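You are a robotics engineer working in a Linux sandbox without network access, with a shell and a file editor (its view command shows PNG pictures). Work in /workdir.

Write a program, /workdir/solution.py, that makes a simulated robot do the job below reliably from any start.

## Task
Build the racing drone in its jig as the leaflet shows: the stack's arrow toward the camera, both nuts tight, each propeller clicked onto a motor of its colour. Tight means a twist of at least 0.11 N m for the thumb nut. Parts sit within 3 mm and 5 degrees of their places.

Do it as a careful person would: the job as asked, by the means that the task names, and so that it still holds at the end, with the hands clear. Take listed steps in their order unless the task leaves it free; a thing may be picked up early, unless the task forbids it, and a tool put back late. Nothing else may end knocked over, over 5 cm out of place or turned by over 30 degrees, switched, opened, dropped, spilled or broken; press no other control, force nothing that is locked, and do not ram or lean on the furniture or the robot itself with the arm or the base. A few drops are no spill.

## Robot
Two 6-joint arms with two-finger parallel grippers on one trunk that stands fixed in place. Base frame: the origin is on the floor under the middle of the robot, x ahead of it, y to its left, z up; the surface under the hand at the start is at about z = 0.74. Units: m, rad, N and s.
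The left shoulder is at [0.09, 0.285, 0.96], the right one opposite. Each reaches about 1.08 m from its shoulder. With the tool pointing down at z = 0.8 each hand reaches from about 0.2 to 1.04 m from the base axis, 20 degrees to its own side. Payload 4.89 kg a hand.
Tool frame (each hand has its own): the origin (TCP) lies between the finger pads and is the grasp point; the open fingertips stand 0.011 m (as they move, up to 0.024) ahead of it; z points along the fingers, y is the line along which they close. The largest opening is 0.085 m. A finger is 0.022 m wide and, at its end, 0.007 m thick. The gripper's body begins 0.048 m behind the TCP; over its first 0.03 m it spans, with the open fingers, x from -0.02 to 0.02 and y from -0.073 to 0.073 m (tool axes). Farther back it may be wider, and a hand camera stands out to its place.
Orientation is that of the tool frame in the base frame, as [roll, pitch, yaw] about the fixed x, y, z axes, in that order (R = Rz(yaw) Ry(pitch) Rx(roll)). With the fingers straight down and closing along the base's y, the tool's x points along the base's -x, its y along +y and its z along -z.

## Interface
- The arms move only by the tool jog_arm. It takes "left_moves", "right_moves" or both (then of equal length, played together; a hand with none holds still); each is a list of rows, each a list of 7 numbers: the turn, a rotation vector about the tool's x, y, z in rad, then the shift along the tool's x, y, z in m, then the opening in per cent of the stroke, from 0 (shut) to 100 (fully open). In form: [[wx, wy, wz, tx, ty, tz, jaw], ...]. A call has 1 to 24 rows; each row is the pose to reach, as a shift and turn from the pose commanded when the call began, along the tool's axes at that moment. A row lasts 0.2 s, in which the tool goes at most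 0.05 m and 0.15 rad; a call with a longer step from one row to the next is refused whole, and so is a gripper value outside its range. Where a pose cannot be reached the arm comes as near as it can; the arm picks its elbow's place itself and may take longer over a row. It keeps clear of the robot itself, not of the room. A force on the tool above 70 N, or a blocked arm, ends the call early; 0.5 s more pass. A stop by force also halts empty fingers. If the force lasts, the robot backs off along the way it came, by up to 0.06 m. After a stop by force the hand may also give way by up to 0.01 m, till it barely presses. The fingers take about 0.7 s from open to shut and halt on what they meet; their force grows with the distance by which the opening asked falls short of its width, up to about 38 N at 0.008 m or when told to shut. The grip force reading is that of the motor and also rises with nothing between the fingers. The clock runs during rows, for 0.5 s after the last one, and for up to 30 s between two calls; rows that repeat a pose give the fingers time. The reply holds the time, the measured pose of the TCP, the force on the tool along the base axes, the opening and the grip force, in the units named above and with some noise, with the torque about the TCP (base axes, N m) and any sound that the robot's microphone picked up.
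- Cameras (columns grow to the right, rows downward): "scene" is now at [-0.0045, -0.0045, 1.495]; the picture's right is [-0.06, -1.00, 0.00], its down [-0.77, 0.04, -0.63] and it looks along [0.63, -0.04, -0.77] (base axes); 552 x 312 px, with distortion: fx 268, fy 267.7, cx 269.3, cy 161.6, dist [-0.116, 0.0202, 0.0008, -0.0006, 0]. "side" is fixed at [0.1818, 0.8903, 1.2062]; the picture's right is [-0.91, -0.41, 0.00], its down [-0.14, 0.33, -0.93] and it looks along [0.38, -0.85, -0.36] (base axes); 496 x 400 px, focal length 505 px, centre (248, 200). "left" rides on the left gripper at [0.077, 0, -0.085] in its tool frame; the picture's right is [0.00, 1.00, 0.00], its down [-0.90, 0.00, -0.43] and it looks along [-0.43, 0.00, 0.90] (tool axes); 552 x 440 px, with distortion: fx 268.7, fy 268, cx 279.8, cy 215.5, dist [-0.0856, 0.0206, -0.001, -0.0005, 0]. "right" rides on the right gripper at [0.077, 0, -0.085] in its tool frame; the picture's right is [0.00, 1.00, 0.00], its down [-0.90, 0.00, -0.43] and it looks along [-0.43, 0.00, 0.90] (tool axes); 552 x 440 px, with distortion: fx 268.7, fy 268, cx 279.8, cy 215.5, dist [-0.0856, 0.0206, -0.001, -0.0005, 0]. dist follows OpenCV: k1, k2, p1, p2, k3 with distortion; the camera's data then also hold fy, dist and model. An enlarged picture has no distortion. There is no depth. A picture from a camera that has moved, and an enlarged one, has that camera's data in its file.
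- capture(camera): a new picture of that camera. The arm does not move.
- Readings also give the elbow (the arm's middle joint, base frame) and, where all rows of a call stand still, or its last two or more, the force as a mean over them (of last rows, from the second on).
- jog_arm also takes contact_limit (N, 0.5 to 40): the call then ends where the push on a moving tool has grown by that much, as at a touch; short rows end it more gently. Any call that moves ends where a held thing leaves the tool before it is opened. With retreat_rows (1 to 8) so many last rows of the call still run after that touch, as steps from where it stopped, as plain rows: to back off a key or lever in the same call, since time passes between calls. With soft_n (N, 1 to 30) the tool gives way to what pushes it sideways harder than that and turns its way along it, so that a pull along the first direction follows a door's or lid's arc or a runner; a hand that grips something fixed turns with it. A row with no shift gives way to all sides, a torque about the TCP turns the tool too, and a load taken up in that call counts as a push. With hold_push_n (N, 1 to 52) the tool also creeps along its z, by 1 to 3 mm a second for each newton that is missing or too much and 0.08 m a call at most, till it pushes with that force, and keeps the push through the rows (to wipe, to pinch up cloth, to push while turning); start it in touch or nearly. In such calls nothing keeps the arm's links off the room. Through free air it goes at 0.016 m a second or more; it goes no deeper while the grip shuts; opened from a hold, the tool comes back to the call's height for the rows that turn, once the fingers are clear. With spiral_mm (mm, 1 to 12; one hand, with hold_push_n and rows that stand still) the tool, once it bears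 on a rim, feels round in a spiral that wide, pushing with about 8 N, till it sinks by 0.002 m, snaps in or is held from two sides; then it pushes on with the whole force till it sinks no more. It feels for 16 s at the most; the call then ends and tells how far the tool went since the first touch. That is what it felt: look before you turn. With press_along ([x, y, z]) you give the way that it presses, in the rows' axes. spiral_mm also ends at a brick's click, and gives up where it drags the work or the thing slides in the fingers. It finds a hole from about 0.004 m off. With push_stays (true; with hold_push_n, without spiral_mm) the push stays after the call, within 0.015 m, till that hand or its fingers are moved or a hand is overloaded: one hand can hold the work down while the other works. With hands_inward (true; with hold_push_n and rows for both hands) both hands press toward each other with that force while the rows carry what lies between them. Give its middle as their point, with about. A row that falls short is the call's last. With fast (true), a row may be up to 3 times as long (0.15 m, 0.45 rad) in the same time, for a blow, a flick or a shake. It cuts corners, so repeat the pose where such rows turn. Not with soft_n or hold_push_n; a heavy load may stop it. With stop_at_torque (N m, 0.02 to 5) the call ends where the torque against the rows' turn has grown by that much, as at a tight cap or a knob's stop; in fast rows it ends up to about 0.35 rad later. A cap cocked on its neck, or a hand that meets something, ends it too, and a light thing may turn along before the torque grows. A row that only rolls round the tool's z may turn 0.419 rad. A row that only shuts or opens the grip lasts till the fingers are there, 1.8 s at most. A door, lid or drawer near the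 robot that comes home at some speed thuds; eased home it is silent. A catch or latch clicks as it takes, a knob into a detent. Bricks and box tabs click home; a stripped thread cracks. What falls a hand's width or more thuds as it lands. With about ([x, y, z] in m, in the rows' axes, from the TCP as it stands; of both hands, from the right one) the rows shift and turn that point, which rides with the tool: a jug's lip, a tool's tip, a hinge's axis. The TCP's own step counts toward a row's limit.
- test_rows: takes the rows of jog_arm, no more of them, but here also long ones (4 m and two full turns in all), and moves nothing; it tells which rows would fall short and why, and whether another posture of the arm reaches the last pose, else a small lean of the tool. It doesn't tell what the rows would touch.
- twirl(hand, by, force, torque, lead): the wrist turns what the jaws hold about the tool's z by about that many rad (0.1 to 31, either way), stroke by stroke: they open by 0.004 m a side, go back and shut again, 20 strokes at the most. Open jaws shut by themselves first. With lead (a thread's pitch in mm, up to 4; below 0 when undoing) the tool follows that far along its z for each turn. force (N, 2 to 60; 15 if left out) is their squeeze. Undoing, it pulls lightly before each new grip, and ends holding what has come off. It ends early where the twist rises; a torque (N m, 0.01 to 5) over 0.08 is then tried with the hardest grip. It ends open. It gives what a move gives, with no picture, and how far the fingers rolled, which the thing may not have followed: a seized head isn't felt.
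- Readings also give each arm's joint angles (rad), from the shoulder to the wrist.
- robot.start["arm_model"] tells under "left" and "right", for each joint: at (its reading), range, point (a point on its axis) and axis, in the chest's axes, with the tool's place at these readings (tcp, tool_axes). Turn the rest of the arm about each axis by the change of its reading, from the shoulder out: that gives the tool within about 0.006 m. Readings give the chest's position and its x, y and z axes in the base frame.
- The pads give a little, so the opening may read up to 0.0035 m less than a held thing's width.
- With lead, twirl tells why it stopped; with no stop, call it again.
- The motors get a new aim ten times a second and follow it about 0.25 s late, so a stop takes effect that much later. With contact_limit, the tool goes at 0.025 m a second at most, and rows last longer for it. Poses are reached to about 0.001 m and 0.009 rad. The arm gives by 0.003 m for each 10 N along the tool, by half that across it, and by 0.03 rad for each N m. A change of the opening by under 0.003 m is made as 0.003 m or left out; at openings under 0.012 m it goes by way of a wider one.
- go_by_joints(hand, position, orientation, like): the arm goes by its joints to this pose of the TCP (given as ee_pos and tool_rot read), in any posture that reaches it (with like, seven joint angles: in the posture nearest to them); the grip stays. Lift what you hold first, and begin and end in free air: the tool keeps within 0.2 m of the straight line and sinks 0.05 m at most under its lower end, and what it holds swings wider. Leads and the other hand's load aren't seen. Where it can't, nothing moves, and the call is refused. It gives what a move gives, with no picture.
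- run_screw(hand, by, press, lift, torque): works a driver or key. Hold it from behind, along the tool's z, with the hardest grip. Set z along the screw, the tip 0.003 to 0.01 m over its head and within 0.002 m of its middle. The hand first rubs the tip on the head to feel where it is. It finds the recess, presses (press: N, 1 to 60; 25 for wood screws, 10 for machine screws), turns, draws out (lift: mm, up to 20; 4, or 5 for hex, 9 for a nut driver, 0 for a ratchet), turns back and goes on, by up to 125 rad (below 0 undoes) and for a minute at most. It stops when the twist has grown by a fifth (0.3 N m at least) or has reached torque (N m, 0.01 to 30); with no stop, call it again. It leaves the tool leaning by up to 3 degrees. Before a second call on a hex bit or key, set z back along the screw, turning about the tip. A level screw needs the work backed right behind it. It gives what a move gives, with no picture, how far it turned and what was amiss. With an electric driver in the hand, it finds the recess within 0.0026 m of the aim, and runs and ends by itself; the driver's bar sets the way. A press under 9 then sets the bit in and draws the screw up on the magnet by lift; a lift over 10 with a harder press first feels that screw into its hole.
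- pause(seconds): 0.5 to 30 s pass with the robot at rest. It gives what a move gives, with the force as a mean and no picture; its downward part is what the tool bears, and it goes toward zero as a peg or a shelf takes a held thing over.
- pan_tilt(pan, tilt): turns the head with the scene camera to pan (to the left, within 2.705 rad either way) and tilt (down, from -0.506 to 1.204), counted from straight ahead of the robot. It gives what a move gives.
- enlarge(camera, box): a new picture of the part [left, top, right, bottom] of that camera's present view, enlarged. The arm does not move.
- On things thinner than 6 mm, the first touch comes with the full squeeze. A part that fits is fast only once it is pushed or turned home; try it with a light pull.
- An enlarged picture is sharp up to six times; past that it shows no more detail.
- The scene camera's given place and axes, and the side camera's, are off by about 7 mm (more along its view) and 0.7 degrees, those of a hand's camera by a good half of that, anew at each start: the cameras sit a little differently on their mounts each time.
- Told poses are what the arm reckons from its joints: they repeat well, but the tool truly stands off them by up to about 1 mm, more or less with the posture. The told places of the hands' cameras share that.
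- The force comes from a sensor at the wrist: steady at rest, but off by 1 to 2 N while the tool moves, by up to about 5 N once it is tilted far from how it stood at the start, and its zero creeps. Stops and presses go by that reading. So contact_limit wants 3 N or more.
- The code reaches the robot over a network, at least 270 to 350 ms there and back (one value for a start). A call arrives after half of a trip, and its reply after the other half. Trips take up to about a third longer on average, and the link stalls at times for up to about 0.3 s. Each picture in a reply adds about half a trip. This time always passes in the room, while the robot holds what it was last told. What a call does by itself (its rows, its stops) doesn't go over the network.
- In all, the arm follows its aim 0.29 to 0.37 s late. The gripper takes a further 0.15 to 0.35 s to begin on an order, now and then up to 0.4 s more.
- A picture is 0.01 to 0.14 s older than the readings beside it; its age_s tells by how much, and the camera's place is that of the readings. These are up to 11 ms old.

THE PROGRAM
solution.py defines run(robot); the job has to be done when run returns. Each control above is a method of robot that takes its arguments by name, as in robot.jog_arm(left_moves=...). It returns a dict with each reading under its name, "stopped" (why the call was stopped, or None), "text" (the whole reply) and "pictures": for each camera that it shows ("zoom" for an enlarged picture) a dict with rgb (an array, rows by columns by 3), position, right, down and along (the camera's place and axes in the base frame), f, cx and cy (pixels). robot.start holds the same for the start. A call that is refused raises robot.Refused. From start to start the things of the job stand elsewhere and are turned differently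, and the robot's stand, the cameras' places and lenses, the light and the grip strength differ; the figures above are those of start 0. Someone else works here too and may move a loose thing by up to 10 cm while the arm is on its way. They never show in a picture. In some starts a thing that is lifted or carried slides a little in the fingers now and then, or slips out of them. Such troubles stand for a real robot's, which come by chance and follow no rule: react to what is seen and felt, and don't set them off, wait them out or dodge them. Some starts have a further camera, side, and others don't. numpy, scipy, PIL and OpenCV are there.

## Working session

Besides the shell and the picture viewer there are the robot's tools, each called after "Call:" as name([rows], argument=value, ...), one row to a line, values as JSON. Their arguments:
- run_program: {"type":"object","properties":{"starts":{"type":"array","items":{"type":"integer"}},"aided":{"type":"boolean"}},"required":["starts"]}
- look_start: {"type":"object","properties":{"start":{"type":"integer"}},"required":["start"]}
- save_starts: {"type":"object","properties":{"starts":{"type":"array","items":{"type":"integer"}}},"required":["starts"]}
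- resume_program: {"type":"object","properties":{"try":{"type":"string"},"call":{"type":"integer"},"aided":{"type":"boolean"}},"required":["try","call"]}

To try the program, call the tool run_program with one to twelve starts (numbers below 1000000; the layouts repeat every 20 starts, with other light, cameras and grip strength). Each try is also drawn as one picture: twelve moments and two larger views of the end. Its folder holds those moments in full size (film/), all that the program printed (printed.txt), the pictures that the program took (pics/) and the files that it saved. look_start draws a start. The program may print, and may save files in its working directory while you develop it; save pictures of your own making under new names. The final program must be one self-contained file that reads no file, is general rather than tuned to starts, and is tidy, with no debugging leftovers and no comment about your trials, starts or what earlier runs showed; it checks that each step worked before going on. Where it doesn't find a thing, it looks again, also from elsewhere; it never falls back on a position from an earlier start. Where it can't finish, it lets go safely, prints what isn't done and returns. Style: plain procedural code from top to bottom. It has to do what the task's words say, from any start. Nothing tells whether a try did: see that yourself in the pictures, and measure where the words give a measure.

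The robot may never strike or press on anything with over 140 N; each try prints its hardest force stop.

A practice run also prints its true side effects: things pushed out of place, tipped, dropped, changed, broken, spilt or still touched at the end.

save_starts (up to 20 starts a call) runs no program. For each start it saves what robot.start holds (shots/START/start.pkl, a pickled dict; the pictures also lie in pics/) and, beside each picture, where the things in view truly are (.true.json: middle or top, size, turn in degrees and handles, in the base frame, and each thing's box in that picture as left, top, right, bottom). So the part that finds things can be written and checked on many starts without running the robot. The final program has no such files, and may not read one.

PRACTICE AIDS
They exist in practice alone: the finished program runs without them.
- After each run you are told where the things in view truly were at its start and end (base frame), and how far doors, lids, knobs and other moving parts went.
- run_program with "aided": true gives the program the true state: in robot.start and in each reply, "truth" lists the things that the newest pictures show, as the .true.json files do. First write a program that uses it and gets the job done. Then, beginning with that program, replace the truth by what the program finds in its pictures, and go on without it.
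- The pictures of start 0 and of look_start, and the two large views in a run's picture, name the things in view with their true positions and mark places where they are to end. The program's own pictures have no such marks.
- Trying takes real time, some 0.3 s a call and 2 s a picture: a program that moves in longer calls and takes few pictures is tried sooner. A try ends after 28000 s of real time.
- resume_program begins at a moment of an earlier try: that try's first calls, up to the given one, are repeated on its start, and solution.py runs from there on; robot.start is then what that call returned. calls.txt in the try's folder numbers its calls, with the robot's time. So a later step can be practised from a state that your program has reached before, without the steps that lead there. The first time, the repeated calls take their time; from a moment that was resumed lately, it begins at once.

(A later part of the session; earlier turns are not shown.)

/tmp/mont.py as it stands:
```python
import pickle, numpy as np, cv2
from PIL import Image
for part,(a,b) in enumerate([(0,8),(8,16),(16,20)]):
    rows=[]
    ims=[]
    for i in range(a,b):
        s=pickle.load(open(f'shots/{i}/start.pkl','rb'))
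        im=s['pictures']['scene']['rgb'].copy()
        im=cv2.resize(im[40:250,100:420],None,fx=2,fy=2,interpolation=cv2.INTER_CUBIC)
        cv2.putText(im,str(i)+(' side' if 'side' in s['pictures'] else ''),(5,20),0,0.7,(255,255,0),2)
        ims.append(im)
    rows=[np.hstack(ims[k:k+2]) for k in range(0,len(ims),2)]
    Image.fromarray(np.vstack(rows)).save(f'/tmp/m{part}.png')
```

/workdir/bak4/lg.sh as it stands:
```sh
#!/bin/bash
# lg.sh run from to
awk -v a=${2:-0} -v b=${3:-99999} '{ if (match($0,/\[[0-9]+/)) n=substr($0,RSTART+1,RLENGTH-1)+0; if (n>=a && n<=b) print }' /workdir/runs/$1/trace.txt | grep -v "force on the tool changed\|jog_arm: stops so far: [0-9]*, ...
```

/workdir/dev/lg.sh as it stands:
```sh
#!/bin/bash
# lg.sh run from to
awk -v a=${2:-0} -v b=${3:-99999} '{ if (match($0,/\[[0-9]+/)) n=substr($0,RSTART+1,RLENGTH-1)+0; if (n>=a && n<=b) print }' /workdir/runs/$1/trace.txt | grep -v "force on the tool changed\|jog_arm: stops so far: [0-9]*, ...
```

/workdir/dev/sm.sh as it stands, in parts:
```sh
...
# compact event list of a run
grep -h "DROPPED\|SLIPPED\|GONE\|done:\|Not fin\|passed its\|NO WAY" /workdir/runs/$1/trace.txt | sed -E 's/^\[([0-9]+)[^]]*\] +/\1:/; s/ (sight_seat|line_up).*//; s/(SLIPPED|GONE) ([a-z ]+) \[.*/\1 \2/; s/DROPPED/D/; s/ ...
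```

View /workdir/runs/016_start52/film.png

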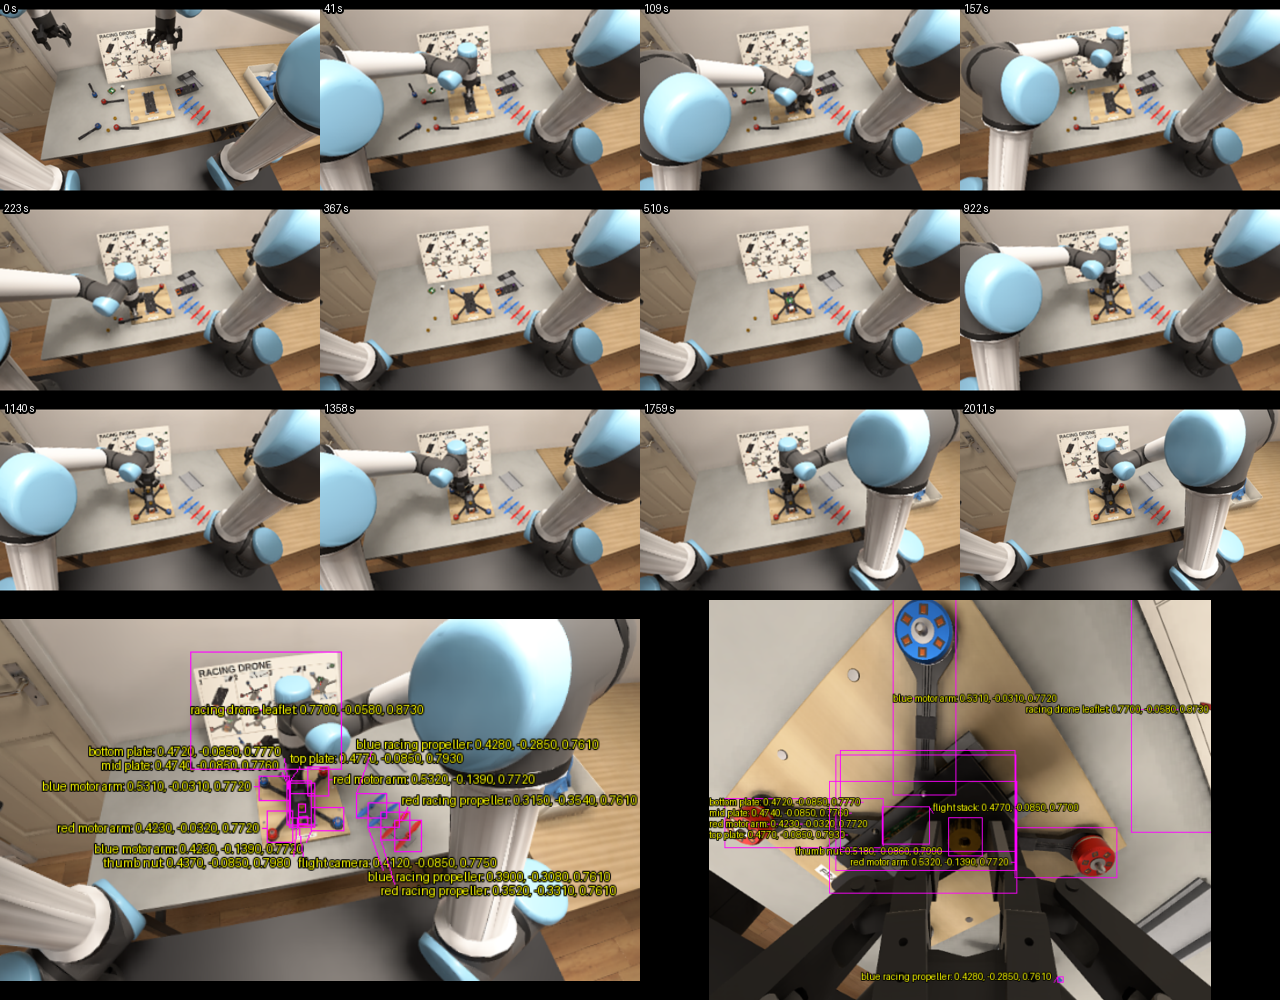

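```bash
cd /workdir/dev; ./lg.sh 016_start52 273 425 200
```

```text
[273 551s] anchor mid plate 0.71 [-0.3 0.1 -4.7 0. 0.4 -0. ]
[273 551s] anchor bottom plate 0.71 [ 0.1 0. -1.6 -0.3 0.3 -0. ]
[273 551s] seated? top plate 0.79 [[-0.2, 0.2, 0.5], [-0.2, -0.2, 0.3]] [0.011 0.003 0.004]
[273 551s] done: top plate
[274 560s] RESYNC [-1.6 -0. 0.6 0.2 0.2 -2.2] [ 0. -0.1 -0.1]
[277 563s] track nut 0.75 0.91 [-0. 0. 0.2494 0.3484 0.1605 0.74 ]
[281 567s] locate nut [0.74, 0.74, 0.74, 0.74] [ 0.0419 -0.0127 2.2985 0.3487 0.1606 0.7388]
[282 567s] take nut left cost 0.1 gap 0.005 [-0. -0. -0. -0. -0. 0.029] [0.3484 0.1607 0.7692]
[286 598s] in hand [0.86, 0.88, 0.9] 0.86 [-0.4 -0.4 -0. 0.1 0.7 0. ] open 0.0164
[288 605s] RESYNC [-5.2 -0.3 -3. -1.8 1.8 0.9] [-0.2 -0.2 0.4]
[289 605s] in hand [0.89, 0.9, 0.95] 0.89 [-0.7 -1.3 0. -0. -0. 0. ] open 0.0164
[290 605s] anchor top plate 0.99 [ 0. -0.3 3.7 -0.2 -1.8 0. ]
[290 605s] anchor bottom plate 0.56 [0.2 0. 3.9 0.1 1.7 0. ]
[293 610s] in hand [0.82, 0.85, 0.89] 0.82 [-0.2 -0.7 -0. -0. 0. 0. ] open 0.0164
[293 610s] miss [[-0.03, -0.12, -0.56]] tilt 0.002
[294 613s] lowered to 5.1 [0.2 0. 1. ] open 0.0164
[295] jog_arm: the left tool went since the first touch: [0.0004, -0.0005, -0.0001] | stopped in row 2 (left hand): it sank and bears again, or is held from two sides
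[296] twirl: fingers rolled: 18.5 | strokes: 7
[296 682s] twirl [ 0.4369 -0.0839 0.8249] 0.0256 [-0.6 0.1 0.2]
[297] twirl: fingers rolled: 15.708 | strokes: 6
[297 743s] twirl [ 0.4369 -0.084 0.8227] 0.0256 [-0.4 0.3 0.7]
[298] twirl: fingers rolled: 3.962 | strokes: 4 | stopped: the twist at the wrist rose to the torque asked for
[298 778s] twirl [ 0.4374 -0.0842 0.8225] 0.026 [-0.4 0. 0.6]
[303 783s] anchor top plate 0.97 [ 0.3 0.7 -3.6 -0. 0.4 0. ]
[303 783s] anchor bottom plate 0.89 [ 0.1 0. -3.2 0.2 -0.2 0. ]
[303 783s] seated? nut 0.81 [[-0.3, -0.0, 0.3]] [-0.007 0.016 0.025]
[303 783s] done: nut
[306 791s] track nut 0.97 0.95 [-0.0001 0. 0.6136 0.4137 0.1207 0.74 ]
[307 791s] take nut left cost 0.0 gap 0.005 [ 0. -0. 0. -0. -0. 0.029] [0.4137 0.1207 0.7692]
[311 798s] in hand [0.79, 0.76, 0.86] 0.79 [-0.1 -0.3 -0. -1.4 0.8 0. ] open 0.0172
[313] jog_arm: stopped in row 7 (left hand): the held thing left the tool
[313 804s] SLIPPED nut [ 0.4815 -0.0011 0.8081] 0.0
[321 813s] locate nut [0.94, 0.94, 0.94, 0.94] [1.158 1.2133 0.9995 0.4559 0.0818 0.7489]
[322 813s] take nut left cost 7.8 gap 0.005 [-0.715 0.715 1.45 0. 0.02 0.022] [0.4779 0.0825 0.7687]
[324 826s] RESYNC [ 5.6 1.8 -28.9 -6.3 3.9 -6.9] [-1.2 0.3 0.7]
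[332 839s] locate nut [0.77, 0.82, 0.93, 0.95] [1.2702 1.122 1.1146 0.4556 0.0819 0.7493]
[333 839s] take nut left cost 9.9 gap 0.005 [-0.715 0.715 1.45 0. 0.018 0.02 ] [0.4759 0.0794 0.767 ]
[339 858s] aside nut [-1.008 0.493 2.044 0.466 0.111 0.762]
[350 887s] locate nut [0.95, 0.95, 0.95, 0.95] [-0.2543 -0.1664 1.9769 0.4807 0.0981 0.7407]
[351 887s] take nut left cost 0.0 gap 0.005 [-0. -0. -0. -0. 0. 0.029] [0.4809 0.0981 0.7692]
[355 899s] in hand [0.42, 0.48, 0.57] 0.57 [ -4.4 -56.3 -0.1 -3.2 0.6 -0.3] open 0.0164
[358 905s] in hand [0.55, 0.63, 0.59] 0.63 [ -0.7 -107.1 -0.5 0.8 0. 1.1] open 0.0164
[359 905s] anchor top plate 0.89 [ 0.1 1. 1.7 0. -0.3 0. ]
[359 905s] anchor bottom plate 0.69 [-0. -0. 1.6 -0.2 0.2 -0. ]
[362 910s] in hand [0.51, 0.59, 0.59] 0.59 [ 0.4 100.6 0.5 -0.8 0.1 -1. ] open 0.0164
[362 910s] miss [[-0.48, 0.7, -1.24]] tilt 0.092
[363 912s] miss [[0.41, -0.22, -0.29]] tilt 0.005
[364 915s] lowered to 1.1 [-0.1 0.1 1.2] open 0.0164
[365] jog_arm: the left tool went since the first touch: [-0.0015, 0.0004, -0.0003] | stopped in row 2 (left hand): it sank and bears again, or is held from two sides
[366] twirl: fingers rolled: 18.5 | strokes: 7
[366 985s] twirl [ 0.5179 -0.0846 0.8267] 0.0256 [-0.2 0.1 0.5]
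[367] twirl: fingers rolled: 12.566 | strokes: 5
[367 1051s] twirl [ 0.5191 -0.085 0.827 ] 0.0264 [-0.4 0.4 -0.1]
[368] twirl: fingers rolled: 0.0 | strokes: 0 | stopped: the grip shut on nothing
[368 1053s] twirl [ 0.5189 -0.0856 0.8299] 0.0 [-0.6 0.1 0.2]
[374 1060s] anchor top plate 0.81 [0.3 1.4 0.2 0.1 0.4 0. ]
[374 1060s] anchor bottom plate 0.92 [ 0. 0. 1.1 -0. -0. 0. ]
[374 1060s] seated? nut 0.54 [[0.3, -0.3, 2.5]] [-0.018 0.002 0.025]
[374 1060s] take nut left cost 0.8 gap 0.005 [-0. -0. -0.524 -0. 0. 0.029] [ 0.5182 -0.0835 0.8239]
[378] jog_arm: the left tool went since the first touch: [-0.002, -0.0017, -0.0001] | stopped in row 2 (left hand): it sank and bears again, or is held from two sides
[379] twirl: fingers rolled: 17.977 | strokes: 7
[379 1140s] twirl [ 0.5176 -0.0845 0.8254] 0.0256 [-0.6 0. 0.1]
[380] twirl: fingers rolled: 15.708 | strokes: 6
[380 1200s] twirl [ 0.5166 -0.084 0.8277] 0.0256 [-0.8 0.5 0.2]
[381] twirl: fingers rolled: 0.0 | strokes: 0 | stopped: the jaws are shut, and hold nothing
[381 1204s] twirl [ 0.5159 -0.086 0.8296] 0.0 [-0.3 -0.1 0.3]
[387 1210s] anchor top plate 0.83 [-0.6 0.5 -7.3 0.6 -0.4 0. ]
[387 1210s] anchor bottom plate 0.91 [ 0. 0. -7.2 -0. 0.3 -0. ]
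[387 1210s] seated? nut 0.52 [[0.1, 0.5, 2.3]] [-0.002 0.013 0.025]
[387 1210s] take nut left cost 0.8 gap 0.005 [-0. -0. -0.524 -0. 0. 0.029] [ 0.518 -0.0832 0.8237]
[391] jog_arm: the left tool went since the first touch: [-0.0014, -0.0021, 0.0003] | stopped in row 2 (left hand): it sank and bears again, or is held from two sides
[392] twirl: fingers rolled: 17.977 | strokes: 7
[392 1289s] twirl [ 0.5169 -0.0851 0.8266] 0.0256 [-0.5 0. -0.2]
[393] twirl: fingers rolled: 15.708 | strokes: 6
[393 1350s] twirl [ 0.5165 -0.085 0.8283] 0.0256 [-0.6 0.4 -0.1]
[394] twirl: fingers rolled: 0.0 | strokes: 0 | stopped: the grip shut on nothing
[394 1352s] twirl [ 0.5166 -0.085 0.8293] 0.0 [-1.2 0.2 1.5]
[400 1358s] anchor top plate 0.86 [-0.5 0.7 2.9 -0.3 0. 0. ]
[400 1358s] anchor bottom plate 0.89 [ 0.1 -0. 2.2 0.1 0. 0. ]
[400 1358s] seated? nut 0.54 [[0.4, -0.3, 2.3]] [-0.002 0.008 -0.025]
[402 1368s] take nut right cost 0.8 gap 0.005 [ 0. -0. 0.524 -0. -0. 0.029] [ 0.5182 -0.0839 0.8237]
[406] jog_arm: the right tool went since the first touch: [-0.0006, -0.0022, 0.0001] | stopped in row 2 (right hand): it sank and bears again, or is held from two sides
[407] twirl: fingers rolled: 17.977 | strokes: 7
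[407 1444s] twirl [ 0.5176 -0.0855 0.8244] 0.0256 [ 0.2 -0.1 0.4]
[408] twirl: fingers rolled: 15.708 | strokes: 6
[408 1504s] twirl [ 0.5174 -0.0854 0.8257] 0.0256 [ 0.8 0. -0.1]
[409] twirl: fingers rolled: 9.425 | strokes: 4 | stopped: the grip shut on nothing
[409 1553s] twirl [ 0.5183 -0.0869 0.829 ] 0.0 [0.5 0. 0.1]
[415 1560s] anchor top plate 0.83 [0. 0.8 1.5 0.4 1.5 0. ]
[415 1560s] anchor bottom plate 0.0 [ 0. 0. 1.5 -0.4 -1.5 -0. ]
[415 1560s] seated? nut 0.5 [[-0.5, -0.0, -0.3]] [ 0.006 0.012 -0.025]
[415 1560s] take nut right cost 0.8 gap 0.005 [ 0. -0. 0.524 -0. -0. 0.029] [ 0.5169 -0.0853 0.8212]
[419] jog_arm: the right tool went since the first touch: [0.0007, -0.0018, 0.0003] | stopped in row 2 (right hand): it sank and bears again, or is held from two sides
[420] twirl: fingers rolled: 17.977 | strokes: 7
[420 1637s] twirl [ 0.5181 -0.0864 0.8225] 0.0256 [ 0.2 -0.3 0.1]
[421] twirl: fingers rolled: 15.708 | strokes: 6
[421 1697s] twirl [ 0.5181 -0.0862 0.8235] 0.0256 [ 0.3 0. -0.5]
[422] twirl: fingers rolled: 15.708 | strokes: 6
[422 1759s] twirl [ 0.5182 -0.0858 0.8264] 0.0252 [ 0.5 -0.1 -0.2]
[423] twirl: fingers rolled: 0.0 | strokes: 0 | stopped: the grip shut on nothing
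[423 1776s] twirl [ 0.5186 -0.0872 0.8286] 0.0 [ 0.5 0.1 -0.4]
```

```bash
cd /workdir/dev; for s in 40 46 49 50 51 54 56 57 58 59 41; do echo "== $s"; grep "twirl" ../runs/016_start$s/trace.txt | sed -E 's/ +/ /g; s/fingers rolled: //; s/\| strokes: /s/; s/\| stopped: the twist at the wrist rose to the torque asked for/TIGHT/; s/twirl:? ?//' | awk '{printf "%s ", $0} NR%2==0{print ""}' | cut -c1-150; done
```

```text
== 40
[257] 18.326 s7 [257 631s] [0.5872 0.0142 0.8239] 0.0267 [0.1 0.3 0.3] 
[258] 15.708 s6 [258 694s] [0.5872 0.0153 0.8224] 0.0255 [-0.3 -0.6 0.2] 
[259] 3.927 s4 TIGHT [259 732s] [0.5868 0.0153 0.8224] 0.0255 [-0.3 -0.4 -0.1] 
[284] 18.5 s7 [284 846s] [0.6669 0.0148 0.825 ] 0.0255 [-0.6 0.7 -0.2] 
[285] 15.533 s6 [285 909s] [0.6668 0.0143 0.8241] 0.0255 [-0.6 1. 0. ] 
[286] 3.159 s4 TIGHT [286 944s] [0.6668 0.0145 0.8245] 0.0255 [-0.6 0.6 -0.2] 
== 46
[259] 18.326 s7 [259 602s] [ 0.4865 -0.0348 0.8243] 0.0256 [-0.8 -0.2 0.9] 
[260] 15.708 s6 [260 665s] [ 0.4862 -0.0346 0.8223] 0.0256 [-0.9 0.3 1.2] 
[261] 4.154 s4 TIGHT [261 705s] [ 0.4861 -0.0344 0.8223] 0.0256 [-0.7 -0.1 1.2] 
[285] 18.326 s7 [285 817s] [ 0.5668 -0.0353 0.8236] 0.0266 [-0.2 -0.6 0. ] 
[286] 15.708 s6 [286 880s] [ 0.5672 -0.0345 0.8222] 0.0256 [ 0.1 -0.1 -0.2] 
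[287] 3.508 s4 TIGHT [287 916s] [ 0.5675 -0.0347 0.8217] 0.0256 [-0.1 -0.1 0.1] 
== 49
[246] 18.5 s7 [246 558s] [ 0.4369 -0.0842 0.8232] 0.0255 [0.4 0. 0.3] 
[247] 15.708 s6 [247 620s] [ 0.4368 -0.0848 0.8216] 0.0255 [ 0. -0.3 -0.2] 
[248] 3.526 s4 TIGHT [248 656s] [ 0.437 -0.085 0.8212] 0.0255 [ 0.1 0. -0.1] 
[283] 18.326 s7 [283 787s] [ 0.5173 -0.0847 0.8244] 0.0255 [-0.1 0.1 0.4] 
[284] 15.708 s6 [284 850s] [ 0.5166 -0.0841 0.8218] 0.0255 [ 0.1 0.4 -0.7] 
[285] 3.526 s4 TIGHT [285 885s] [ 0.5171 -0.0838 0.8211] 0.0255 [-0.1 0.3 0. ] 
== 50
[275] 18.5 s7 [275 618s] [ 0.5357 -0.1349 0.824 ] 0.0269 [ 0.2 -0.7 0.5] 
[276] 15.708 s6 [276 678s] [ 0.5357 -0.1352 0.8216] 0.0258 [-0.1 -0.7 0.9] 
[277] 4.084 s4 TIGHT [277 715s] [ 0.5368 -0.1344 0.8208] 0.0258 [ 0.3 -0.6 0.2] 
[300] 18.675 s7 [300 820s] [ 0.6171 -0.1344 0.8248] 0.0255 [-0.5 -0.6 0.7] 
[301] 15.533 s6 [301 881s] [ 0.6165 -0.1346 0.8239] 0.0255 [ 0.4 -0.3 0.3] 
[302] 3.176 s4 TIGHT [302 914s] [ 0.617 -0.1344 0.8237] 0.0255 [ 0.2 -0.7 0.9] 
== 51
[258] 18.326 s7 [258 594s] [0.5372 0.0157 0.8248] 0.0255 [-0.1 0.8 0.6] 
[259] 15.708 s6 [259 656s] [0.5371 0.0156 0.8234] 0.0255 [-0.8 0.4 0. ] 
[260] 4.189 s4 TIGHT [260 695s] [0.5375 0.0159 0.8232] 0.0259 [-0.6 0.3 0. ] 
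[284] 18.326 s7 [284 810s] [0.6166 0.0148 0.8245] 0.0255 [-0.2 -0.3 0.8] 
[285] 15.708 s6 [285 872s] [0.6171 0.0152 0.8237] 0.0255 [ 0.1 -0.3 0.7] 
[286] 3.159 s4 TIGHT [286 906s] [0.6169 0.0154 0.8236] 0.0255 [ 0.4 -0.6 1.1] 
== 54
[247] 18.5 s7 [247 559s] [ 0.4373 -0.0846 0.825 ] 0.0275 [-0.4 -0.7 0.3] 
[248] 15.708 s6 [248 622s] [ 0.4374 -0.0852 0.8224] 0.0275 [-0.4 -0.8 0.1] 
[249] 4.206 s4 TIGHT [249 658s] [ 0.4375 -0.0858 0.8222] 0.0267 [-0.3 -0.5 -0.5] 
[314] 18.5 s7 [314 816s] [ 0.5174 -0.085 0.8253] 0.0275 [ 0. -0.7 0.5] 
[315] 15.708 s6 [315 877s] [ 0.5168 -0.0858 0.825 ] 0.0255 [-0.4 -0.8 0.6] 
[316] 3.159 s4 TIGHT [316 920s] [ 0.5165 -0.0854 0.8254] 0.0261 [ 0.4 -0.7 0.2] 
== 56
[340] 18.326 s7 [340 699s] [0.5359 0.0154 0.8253] 0.0268 [0.4 0. 0.1] 
[341] 15.708 s6 [341 761s] [0.5365 0.016 0.8237] 0.0255 [ 0.5 -0.1 0.2] 
[342] 4.398 s4 TIGHT [342 798s] [0.5366 0.0167 0.8227] 0.0255 [ 0.2 -0.5 -0.1] 
[369] 18.326 s7 [369 911s] [0.6183 0.0156 0.8241] 0.0255 [0. 0.5 0.8] 
[370] 15.708 s6 [370 973s] [0.6177 0.016 0.8219] 0.0255 [0. 0.2 0.8] 
[371] 3.054 s3 TIGHT [371 1002s] [0.6178 0.0158 0.8219] 0.0255 [-0.3 0.3 1. ] 
== 57
[254] 18.326 s7 [254 551s] [0.4366 0.0147 0.8235] 0.0257 [ 0.2 -1.1 -0.2] 
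[255] 15.708 s6 [255 612s] [0.4373 0.0143 0.822 ] 0.0257 [-0.3 -1.1 -0.1] 
[256] 4.346 s4 TIGHT [256 650s] [0.4371 0.0155 0.8221] 0.0257 [-0.3 -1.4 0.1] 
[293] 18.326 s7 [293 780s] [0.5165 0.0149 0.8232] 0.0281 [-0.5 0.6 0.2] 
[294] 15.708 s6 [294 841s] [0.5152 0.0143 0.8214] 0.0275 [-0.3 0.3 0.6] 
[295] 3.176 s4 TIGHT [295 875s] [0.5154 0.0146 0.821 ] 0.0269 [-0.5 0.5 0.3] 
== 58
[248] 18.5 s7 [248 534s] [ 0.486 -0.0348 0.8234] 0.0269 [ 0.5 -0.2 0. ] 
[249] 15.533 s6 [249 596s] [ 0.4868 -0.0354 0.8221] 0.0259 [0.2 0. 0. ] 
[250] 4.171 s4 TIGHT [250 633s] [ 0.4876 -0.0356 0.822 ] 0.0259 [ 0.1 -0.1 0.1] 
[277] 18.326 s7 [277 766s] [ 0.5666 -0.0345 0.8246] 0.0259 [-0.1 -0.3 0. ] 
[278] 15.708 s6 [278 827s] [ 0.5681 -0.0349 0.8233] 0.0259 [ 0.2 -0.3 0.2] 
[279] 3.159 s4 TIGHT [279 861s] [ 0.5675 -0.0344 0.8231] 0.0259 [ 0.1 -0.1 -0.2] 
== 59
[283] 18.5 s7 [283 609s] [0.3867 0.0139 0.8249] 0.0269 [ 0.9 0.7 -0.5] 
[284] 15.708 s6 [284 673s] [0.3867 0.0148 0.8236] 0.0256 [ 0.8 0.8 -0.7] 
[285] 3.508 s4 TIGHT [285 708s] [0.3868 0.0148 0.8233] 0.0256 [ 1. 0.6 -0.4] 
[311] 18.326 s7 [311 822s] [0.4669 0.0148 0.8252] 0.0256 [0.4 0.6 0.4] 
[312] 15.708 s6 [312 886s] [0.4674 0.015 0.8238] 0.0256 [0.5 0.3 0.4] 
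[313] 3.351 s4 TIGHT [313 923s] [0.467 0.0149 0.824 ] 0.0259 [0.2 0.5 0.3] 
== 41
[252] 18.326 s7 [252 576s] [0.4379 0.0156 0.8246] 0.0256 [ 0.4 -0.4 0. ] 
[253] 15.708 s6 [253 639s] [0.4368 0.0152 0.8241] 0.0256 [ 1.1 -0.4 -0.6] 
[254] 4.294 s4 TIGHT [254 680s] [0.4373 0.0152 0.824 ] 0.0256 [ 0. -0.2 -0.4] 
[318] 18.326 s7 [318 836s] [0.5169 0.0145 0.8239] 0.0268 [-0.4 0.4 -0.2] 
[319] 15.708 s6 [319 899s] [0.5167 0.0149 0.8222] 0.0256 [-0.2 0.3 -0.2] 
[320] 3.84 s4 TIGHT [320 939s] [0.5169 0.0149 0.8217] 0.0256 [-0.2 0. 0. ] 
```

```bash
cd /workdir/dev; cat parts.py
```

```text
from geo import *
# ---------------------------------------------------------------- the things (z = 0 is the underside)

CORNERS = [(1, 1), (-1, 1), (-1, -1), (1, -1)]
DIAGONAL = np.sqrt(0.5)


def jig_model():
    """Here z = 0 is the board's top, and the drone's nose points along -x."""
    m = new_model()
    add_prism(m, rectangle(-119.1, 119.1, -119.1, 119.1), -12, 0, 6, foot=False)
    add_mark(m, rectangle(-111.6, -100.4, -28, 28), 0.1, 3)
    for sx, sy in CORNERS:
        add_cylinder(m, sx * 90.5, sy * 90.5, 14, 0, 3)
        add_mark(m, ring(sx * 40, sy * 108, 4.1, 12), 0.2, 9)
        bracket = np.array([(52, 36.9), (52, 29.45), (69.4, 29.45), (69.4, 17.15), (76.9, 17.15), (76.9, 36.9)])
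        add_prism(m, (bracket * (sx, sy) - (3, 0))[::sx * sy], 0, 5.8, 2, solid=False)
        for xs, ys in (((52, 76.9), (29.45, 36.9)), ((69.4, 76.9), (17.15, 36.9))):
            add_solid(m, rectangle(*sorted(np.multiply(xs, sx) - 3), *sorted(np.multiply(ys, sy))), 0, 5.8)
    add_spots(m, "wood", [(x, y) for x in (-100, -50, 0, 50, 100) for y in (-105, -55, 55, 105) if abs(x * y) < 9000], 0)
    add_spots(m, "not wood", [(x, y) for x in (-50, -25, 0, 25, 45) for y in (-15, 15)], 3)
    add_spots(m, "not wood", [p for s in (-135, 135) for t in (-90, -30, 30, 90) for p in ((s, t), (t, s))], 0)
    return finish(m)


def bottom_model():
    m = new_model()
    add_prism(m, rectangle(-72, 66, -29, 29, 5), 0, 2.9, 2)
    add_solid(m, rectangle(-77, -72, -13, 13), 0, 6)
    for x in (-40, 40):
        add_pin(m, x, 0, 2.4, 5, 49, 1.6, 1.5)
    for sx, sy in CORNERS:
        for radius, height in ((16, 8.7), (35, 15)):
            add_pin(m, sx * DIAGONAL * radius, sy * DIAGONAL * radius, 2, 2.9, height, 0.86, 2)
    return finish(m)


def arm_model(colour):
    """x runs from the drone's middle out to the motor."""
    m = new_model()
    half = [(10.5, 6.5), (11.5, 7.5), (44, 7.5), (56, 6), (106, 6), (119, 14), (134, 14), (144, 5)]
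    add_prism(m, np.array([(x, -y) for x, y in half] + half[::-1]), 0, 6, solid=False)
    add_solid(m, rectangle(10.5, 120, -6, 6), 0, 6)
    add_solid(m, rectangle(10.5, 48, -7.5, 7.5), 0, 6)
    add_solid(m, ring(128, 0, 14, 8), 0, 9)
    add_prism(m, rectangle(72.2, 86.2, -6.1, 6.1), 0, 7, foot=False)
    for x in (16, 35):
        add_mark(m, ring(x, 0, 2.4, 16), 6, 9)
    add_cylinder(m, 128, 0, 14, 8.9, 22.45, 40)
    add_mark(m, ring(128, 0, 12.5, 40), 23.9, 9)
    for k in range(6):
        add_mark(m, rectangle(6.85, 11.3, -2.15, 2.15) @ turn(z=k * np.pi / 3)[:2, :2] + (128, 0), 24, 2.2)
    add_cylinder(m, 128, 0, 5.6, 23.9, 25, 20, foot=False)
    add_pin(m, 128, 0, 2.5, 25, 33, 1.35, 2)
    add_spots(m, colour, ring(128, 0, 11, 8), 21)
    add_spots(m, "dark", [(x, 0) for x in range(16, 100, 11)], 6)
    add_spots(m, "not dark", [(x, y) for x in (20, 45, 70) for y in (-16, 16)] + [(0, 0)], 6)
    return finish(m)


def mid_model():
    m = new_model()
    add_prism(m, rectangle(-72, 65.95, -28.95, 28.95, 4.8), 0, 2.8, 2)
    for x in (-40, 40):
        add_cylinder(m, x, 0, 5.5, 2.8, 28.9, 24)
        add_mark(m, ring(x, 0, 2.9, 16), 28.9, 9)
    for sx, sy in CORNERS:
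        add_mark(m, ring(sx * DIAGONAL * 35, sy * DIAGONAL * 35, 3, 12), 2.8, 9)
        add_pin(m, sx * 15.25, sy * 15.25, 1.5, 2.8, 18.9, 0.64, 2)
    add_mark(m, rectangle(-69.15, -50.1, -11.45, 11.45), 2.8)
    for a, b, z in (((-68.5, -14.05), (-50, -14.05), 13.8), ((-68.5, 14.05), (-50, 14.05), 13.8),
                    ((-47.4, -14), (-47.4, 14), 13.8), ((-71.5, -14), (-71.5, 14), 7.5)):
        add_line(m, (*a, z), (*b, z), UP, UP, 1.5)
    for *wall, z in ((-69, -50, -14, -11.8, 12), (-69, -50, 11.8, 14, 12), (-49.7, -47.5, -14, 14, 12),
                     (-71.5, -69.5, -14, 14, 7)):
        add_solid(m, rectangle(*wall), 2.8, z)
    add_spots(m, "purple", [*ring(-40, 0, 4, 4), *ring(40, 0, 4, 4)], 27)
    add_spots(m, "orange", [(x, y) for x in (-67, -59, -51) for y in (-13, 13)] + [(-49, 0)], 11)
    add_spots(m, "dark", [(x, y) for x in (-35, 0, 30, 58) for y in (-22, 22)], 3)
    return finish(m)


def stack_model():
    """The arrow points along -x."""
    m = new_model()
    board = rectangle(-19.5, 19.5, -19.5, 19.5, 2.9)
    add_prism(m, board, 8.5, 10.1)
    add_prism(m, board, 0.2, 1.6, foot=False)
    add_solid(m, rectangle(-16, 16, -16, 16), 0, 9)
    for sx, sy in CORNERS:
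        add_cylinder(m, sx * 15.25, sy * 15.25, 3.45, 10.1, 11.6, 16, foot=False)
        add_mark(m, ring(sx * 15.25, sy * 15.25, 1.9, 12), 11.6, 9)
    half = [(-6.95, 8.12), (-6.95, 3.04), (4.05, 3.04)]
    add_mark(m, np.array([(-17.12, 0)] + [(x, -y) for x, y in half] + half[::-1]), 10.1)
    add_prism(m, rectangle(7.2, 17, -5, 5), 10.1, 11.25, foot=False)
    add_spots(m, "green", [(x, y) for x in (-15, 0, 7, 15) for y in (-9, 9)], 10)
    add_spots(m, "white", [(-12, 0), (-9, -2), (-9, 2), (-4, 0), (1, 0)], 10)
    return finish(m)


def camera_model():
    """The lens points along -x."""
    m = new_model()
    add_prism(m, rectangle(-9, 9, -11, 11), 0, 22, foot=False)
    add_solid(m, rectangle(-18, -9, -5, 5), 9, 19)
    for sx, sy in CORNERS:
        add_line(m, [sx * 9, sy * 11, 0], [sx * 9, sy * 11, 22], (sx, 0, 0), (0, sy, 0), 1.5)
    for x, facing in ((-12.1, 1), (-18, -1)):
        for a, b, out in sides_of(ring(0, 14, 7, 24)):
            add_line(m, [x, *a], [x, *b], (facing, 0, 0), (0, out[0], out[1]), 9)
    for side in (-1, 1):
        for a, b, _ in sides_of(ring(0, 14, 1.4, 8)):
            add_line(m, [a[0], 11.5 * side, a[1]], [b[0], 11.5 * side, b[1]], (0, side, 0), (0, side, 0), 9)
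    add_spots(m, "white", [(x, y) for x in (-6, 0, 6) for y in (-8, 0, 8)], 22)
    add_spots(m, "dark", [(-15.5, y) for y in (-4, 0, 4)], 18)
    add_spots(m, "not white", [(x, y) for x in (-13, 14) for y in (-8, 8)] + [(0, -16), (0, 16)], 22)
    return finish(m)


def camera_spots(up):
    """The colours that the camera shows from above while this axis of it points up."""
    a, b = [axis for axis in np.eye(3) if abs(axis @ up) < 0.5]
    half, middle, lens = np.array([9, 11, 11]), np.array([0, 0, 11]), np.array([-15.5, 0, 14])
    face = [middle + half * (up + 0.7 * (i * a + j * b)) for i in (-1, 0, 1) for j in (-1, 0, 1)]
    spots = [("white", [p for p in face if up[0] > -0.5 or np.linalg.norm((p - lens)[1:]) > 8]),
             ("not white", [middle + half * up + (half + 5) * side * axis for axis in (a, b) for side in (-1, 1)]),
             ("dark", [lens - 5.5 * b, lens + 5.5 * b])]
    return [(colour, np.array(points) * MM) for colour, points in spots[:2 if up[0] > 0.5 else 3]]


def top_model():
    m = new_model()
    add_prism(m, rectangle(-66, 66, -21.9, 21.9, 6.6), 0, 2.4, 2)
    add_prism(m, rectangle(-18.9, 18.9, -15.9, 15.9), 2.4, 4.4, 2, foot=False)
    for x in (-40, 40):
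        add_mark(m, ring(x, 0, 3, 16), 2.4, 9)
    add_spots(m, "dark", [(x, y) for x in (-60, -45, -28, 28, 45, 60) for y in (-16, 16)], 2)
    add_spots(m, "not dark", [(x, y) for x in (-58, -20, 20, 58) for y in (-29, 29)] + [(-74, 0), (74, 0)], 2)
    return finish(m)


def nut_model():
    m = new_model()
    add_cylinder(m, 0, 0, 8.85, 0, 11.4, 32)
    add_mark(m, ring(0, 0, 8.45, 32), 12, 9)
    add_mark(m, ring(0, 0, 2.85, 32), 12, 9)
    add_solid(m, ring(0, 0, 8.35, 10), 11, 12)
    add_spots(m, "gold", ring(0, 0, 6, 8), 10)
    add_spots(m, "not gold", ring(0, 0, 17, 8), 6)
    return finish(m)


def propeller_model(colour):
    """The blades lie along x; red and blue ones are twisted opposite ways."""
    m = new_model()
    add_cylinder(m, 0, 0, 7.3, 0, 10, 40, foot=False)
    add_mark(m, ring(0, 0, 2.8, 20), 10, 9)
    stations = [(9, 2.9, 0.7), (14, 3.9, 1.6), (20, 5.1, 1.9), (28, 6.7, 2.2), (36, 7.1, 2.4), (44, 6.6, 1.9),
                (52, 5.3, 1.4), (58, 4, 1), (62, 2, 0.5)]
    pitch = 1 if colour == "red" else -1
    for side, rim in CORNERS:
        points = [(side * r, side * rim * pitch * chord, 5.3 + rim * rise) for r, chord, rise in stations]
            add_line(m, a, b, UP, UP, 4)
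    add_solid(m, np.array([(-63, 0), (-40, -4), (40, -4), (63, 0), (40, 4), (-40, 4)]), 4.5, 6)
    add_spots(m, colour, [(side * r, 0) for side in (-1, 1) for r in (6, 18, 30, 42, 54)], 5)
    add_spots(m, "not " + colour, [(x, y) for x in (-35, 0, 35) for y in (-15, 15)] + [(-71, 0), (71, 0)], 5)
    return finish(m)


def leaflet_model():
    """A board that leans back along x from the middle of its foot. The room behind it is out of bounds."""
    m = new_model()
    up, face = np.array([0.454, 0, 0.891]), np.array([-0.891, 0, 0.454])
    for height in (0, 95, 182, 297):
        add_line(m, height * up - (0, 210, 0), height * up + (0, 210, 0), face, face, 8 if height in (0, 297) else 30)
    for y in (-210, 210):
        add_line(m, (0, y, 0), 297 * up + (0, y, 0), face, face, 6)
    add_solid(m, rectangle(0, 193, -210, 210), 0, 266)
    m["solids"][0] = np.vstack([m["solids"][0], [*face, 0]])
    m["solids"].append(np.array([[-1, 0, 0, -0.22]]))
    return finish(m)


JIG, BOTTOM, LEAFLET = jig_model(), bottom_model(), leaflet_model()
MODELS = {"red arm": arm_model("red"), "blue arm": arm_model("blue"), "mid plate": mid_model(), "stack": stack_model(),
          "camera": camera_model(), "top plate": top_model(), "nut": nut_model(),
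          "red propeller": propeller_model("red"), "blue propeller": propeller_model("blue")}


def grips(spots, yaws, tip, width, cost=0.0, leans=(0,)):
    """Grips from above: at these places along x and yaws and leans of the hand, with the fingertips at this height."""
    return [(x, yaw, lean, tip, width, cost + 0.3 * k + abs(lean) / 12)
            for k, x in enumerate(spots) for yaw in yaws for lean in leans]


def pinches(place, yaws, width, depth):
    """Level closing lines through this place, round which the hand may lean; the fingertips pass it by depth."""
    return [(place, (0, 0, yaw), width, depth) for yaw in yaws]


# How each sort of part is handled, in mm and degrees of its own frame.
#   core: the middle of its most telling piece       lies: the turns about x and y at which it can lie fallen over
#   grips: for setting it on its seat                pinches: for standing it up or moving it within reach
#   copies: how many yaws of it fit its seat         holes: what has to line up
#   entry: how far over its seat it meets its pins   rest: how far over its seat it stops until it is fastened
#   sight: where in the tool's frame its seat shows past it          crown: where a fingertip can press it
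HANDLING = {
    "arm": dict(core=(128, 0, 16), lies=((90, 0), (-90, 0), (140, 0), (-140, 0)),
                grips=grips((85, 91, 96), (0,), 1, 12) + grips((85, 91, 96), (180,), 1, 12, 1.5),
                pinches=pinches((128, 0, 19), (0, 45, 90, 135), 28, 5) + pinches((95, 0, 3), (0,), 12, 2)
                + pinches((66, 0, 3), (0,), 12, 2) + pinches((30, 0, 3), (0,), 15, 2)
                + [((x, 0, 3), (90, 0, 0), 6, 2) for x in (95, 60)],
                copies=1, holes=((16, 0), (35, 0)), entry=12.1, rest=0, sight=(55, 28), crown=(60, 0, 6)),
    "mid plate": dict(core=(0, 0, 2), lies=(),
                      grips=grips((0, -5, 5), (0, 180), -3.5, 58) + grips((40,), (0,), 9, 11, 1.5)
                      + grips((40,), (90, 270), 9, 11, 2) + grips((40,), (180,), 9, 11, 3)
                      + grips((20, -20, 36, -36, 52), (0, 180), -3.5, 58, 7),
                      pinches=pinches((40, 0, 21), (0, 45, 90, 135), 11, 6) + pinches((-40, 0, 23), (0,), 11, 5),
                      copies=1, holes=((-40, 0), (40, 0)), entry=40.1, rest=0, sight=(60, 58), crown=(0, 0, 2.8)),
    "stack": dict(core=(0, 0, 8), lies=(), grips=grips((0, -4, 4), (0, 180), 1.5, 39), pinches=pinches((0, 0, 6), (0, 90), 39, 4),
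                  copies=1, holes=((-15, -15), (15, 15)), entry=16.1, rest=0, sight=(55, 10), crown=(0, 0, 11)),
    "camera": dict(core=(0, 0, 11), lies=((90, 0), (-90, 0), (0, 90), (0, -90), (180, 0)), grips=grips((-3,), (0, 180), 13, 22),
                   pinches=pinches((0, 0, 11), (0,), 22, 2) + pinches((-4.5, 0, 12), (90,), 27, 2),
                   copies=1, holes=((-9, -11), (9, 11)), entry=11, rest=0, sight=(50, 10), crown=(-4, 0, 22)),
    "top plate": dict(core=(0, 0, 2), lies=(),
                      grips=grips((0, -10, 10), (0, 180), -3, 44) + grips((0,), (0, 180), -1, 32, 5)
                      + [way for side in (1, -1) for yaw, cost in ((90 - 90 * side, 2), (90 + 90 * side, 4))
                         for way in grips(side * np.array([24, 38, 52]), (yaw,), -3, 44, cost)],
                      pinches=[], copies=2, holes=((-40, 0), (40, 0)), entry=11.2, rest=0, sight=(60, 50), crown=(0, 0, 4.4)),
    "nut": dict(core=(0, 0, 6), lies=((90, 0),), grips=grips((0,), range(0, 360, 30), 5, 17.6),
                pinches=pinches((0, 0, 6), (0, 45, 90, 135), 17.6, 1),
                copies=12, holes=((0, 0),), entry=8.8, rest=6.5, sight=(35, 10), crown=(0, 0, 12)),
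    "propeller": dict(core=(0, 0, 5), lies=((50, 0), (-50, 0), (90, 0)),
                      grips=grips((0,), (0, 180), 1.5, 15, leans=(0, 15, -15, 28, -28)),
                      pinches=[((x, 0, 5), (roll, 0, 0), width, 4) for x in (0, 7, -7)
                               for roll, width in ((0, 15), (30, 17.5), (-30, 17.5), (60, 16), (-60, 16), (90, 10))],
                      copies=2, holes=((0, 0),), entry=8, rest=2.5, sight=(35, 28), crown=(0, 0, 10)),
}


def new_part(kind, T):
    """T is None while the part's place is not known at all; it is sure once seen, and fresh if just seen from near."""
    sort = kind.removeprefix("red ").removeprefix("blue ")
    return {"kind": kind, "sort": sort, "model": MODELS[kind], **HANDLING[sort], "T": T, "sure": T is not None,
            "fresh": False, "misses": [], "upside down": False, "fastened": False, "placed": False}


def core_of(part, T):
    return apply(T, np.multiply(part["core"], MM))


def holes_of(part, T):
    return apply(T, [(x * MM, y * MM, 0) for x, y in part["holes"]])


def outline(part, T):
    return apply(T, part["model"]["edges"][::3, :3])


def lowest_of(part, T):
    return np.vstack([outline(part, T), holes_of(part, T)])[:, 2].min()


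def alike(part, T):
    """The poses in which the part looks and fits the same as at T."""
    return turned(T, np.arange(part["copies"]) * 2 * np.pi / part["copies"])


def lies_of(part):
    return [turn(*np.radians(lie)) for lie in ((0, 0), *part["lies"])]


def spots_at(part, T):
    """The colours that tell the part at this pose. Of most fallen parts, only the main one does."""
    if part["sort"] == "camera":
        return camera_spots(max((lie[2, :3] for lie in lies_of(part)), key=lambda up: up @ T[2, :3]))
    return part["model"]["spots"][:1 if tilt_of(T) > 0.6 else None]


def guises(part):
    """Level sets of colour spots to search for."""
    if part["sort"] != "camera":
        return [part["model"]]
    on_back = shift(-0.011, 0, 0.009) @ turn(y=np.pi / 2)
    return [part["model"], {"spots": [(colour, apply(on_back, points)) for colour, points in spots_at(part, on_back)]}]
```

```bash
cd /workdir/dev; cat pics.py mont.py; python3 pics.py 016_start52 4 306 311 320 321 331 332 349 350 355 358 362 373
```

```text
from rp import *
L=loadlog(sys.argv[1]); ims=[]
for n in map(int,sys.argv[3:]):
    while not L[n][2].get('pictures'): n-=1
    im=list(L[n][2]['pictures'].values())[0]['rgb'].copy(); cv2.putText(im,str(n),(4,20),0,0.7,(255,255,0),2); ims.append(im)
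save(ims,'/tmp/m1.png',int(sys.argv[2]))
import sys,numpy as np,cv2
from PIL import Image
def mont(files,out,cols=3,scale=1.0,label=True):
    ims=[]
    for f in files:
        im=np.array(Image.open(f).convert('RGB')) if isinstance(f,str) else f
        if scale!=1: im=cv2.resize(im,None,fx=scale,fy=scale,interpolation=cv2.INTER_CUBIC if scale>1 else cv2.INTER_AREA)
        if label and isinstance(f,str): cv2.putText(im,f.split('/')[-1][:-4],(4,16),0,0.5,(255,255,0),1)
        ims.append(im)
    H=max(i.shape[0] for i in ims);W=max(i.shape[1] for i in ims)
    rows=(len(ims)+cols-1)//cols
    M=np.zeros((rows*H,min(cols,len(ims))*W,3),np.uint8)
    for k,i in enumerate(ims): M[k//cols*H:k//cols*H+i.shape[0],k%cols*W:k%cols*W+i.shape[1]]=i
    Image.fromarray(M).save(out)
if __name__=='__main__':
    mont(sys.argv[4:],sys.argv[1],int(sys.argv[2]),float(sys.argv[3]))
```

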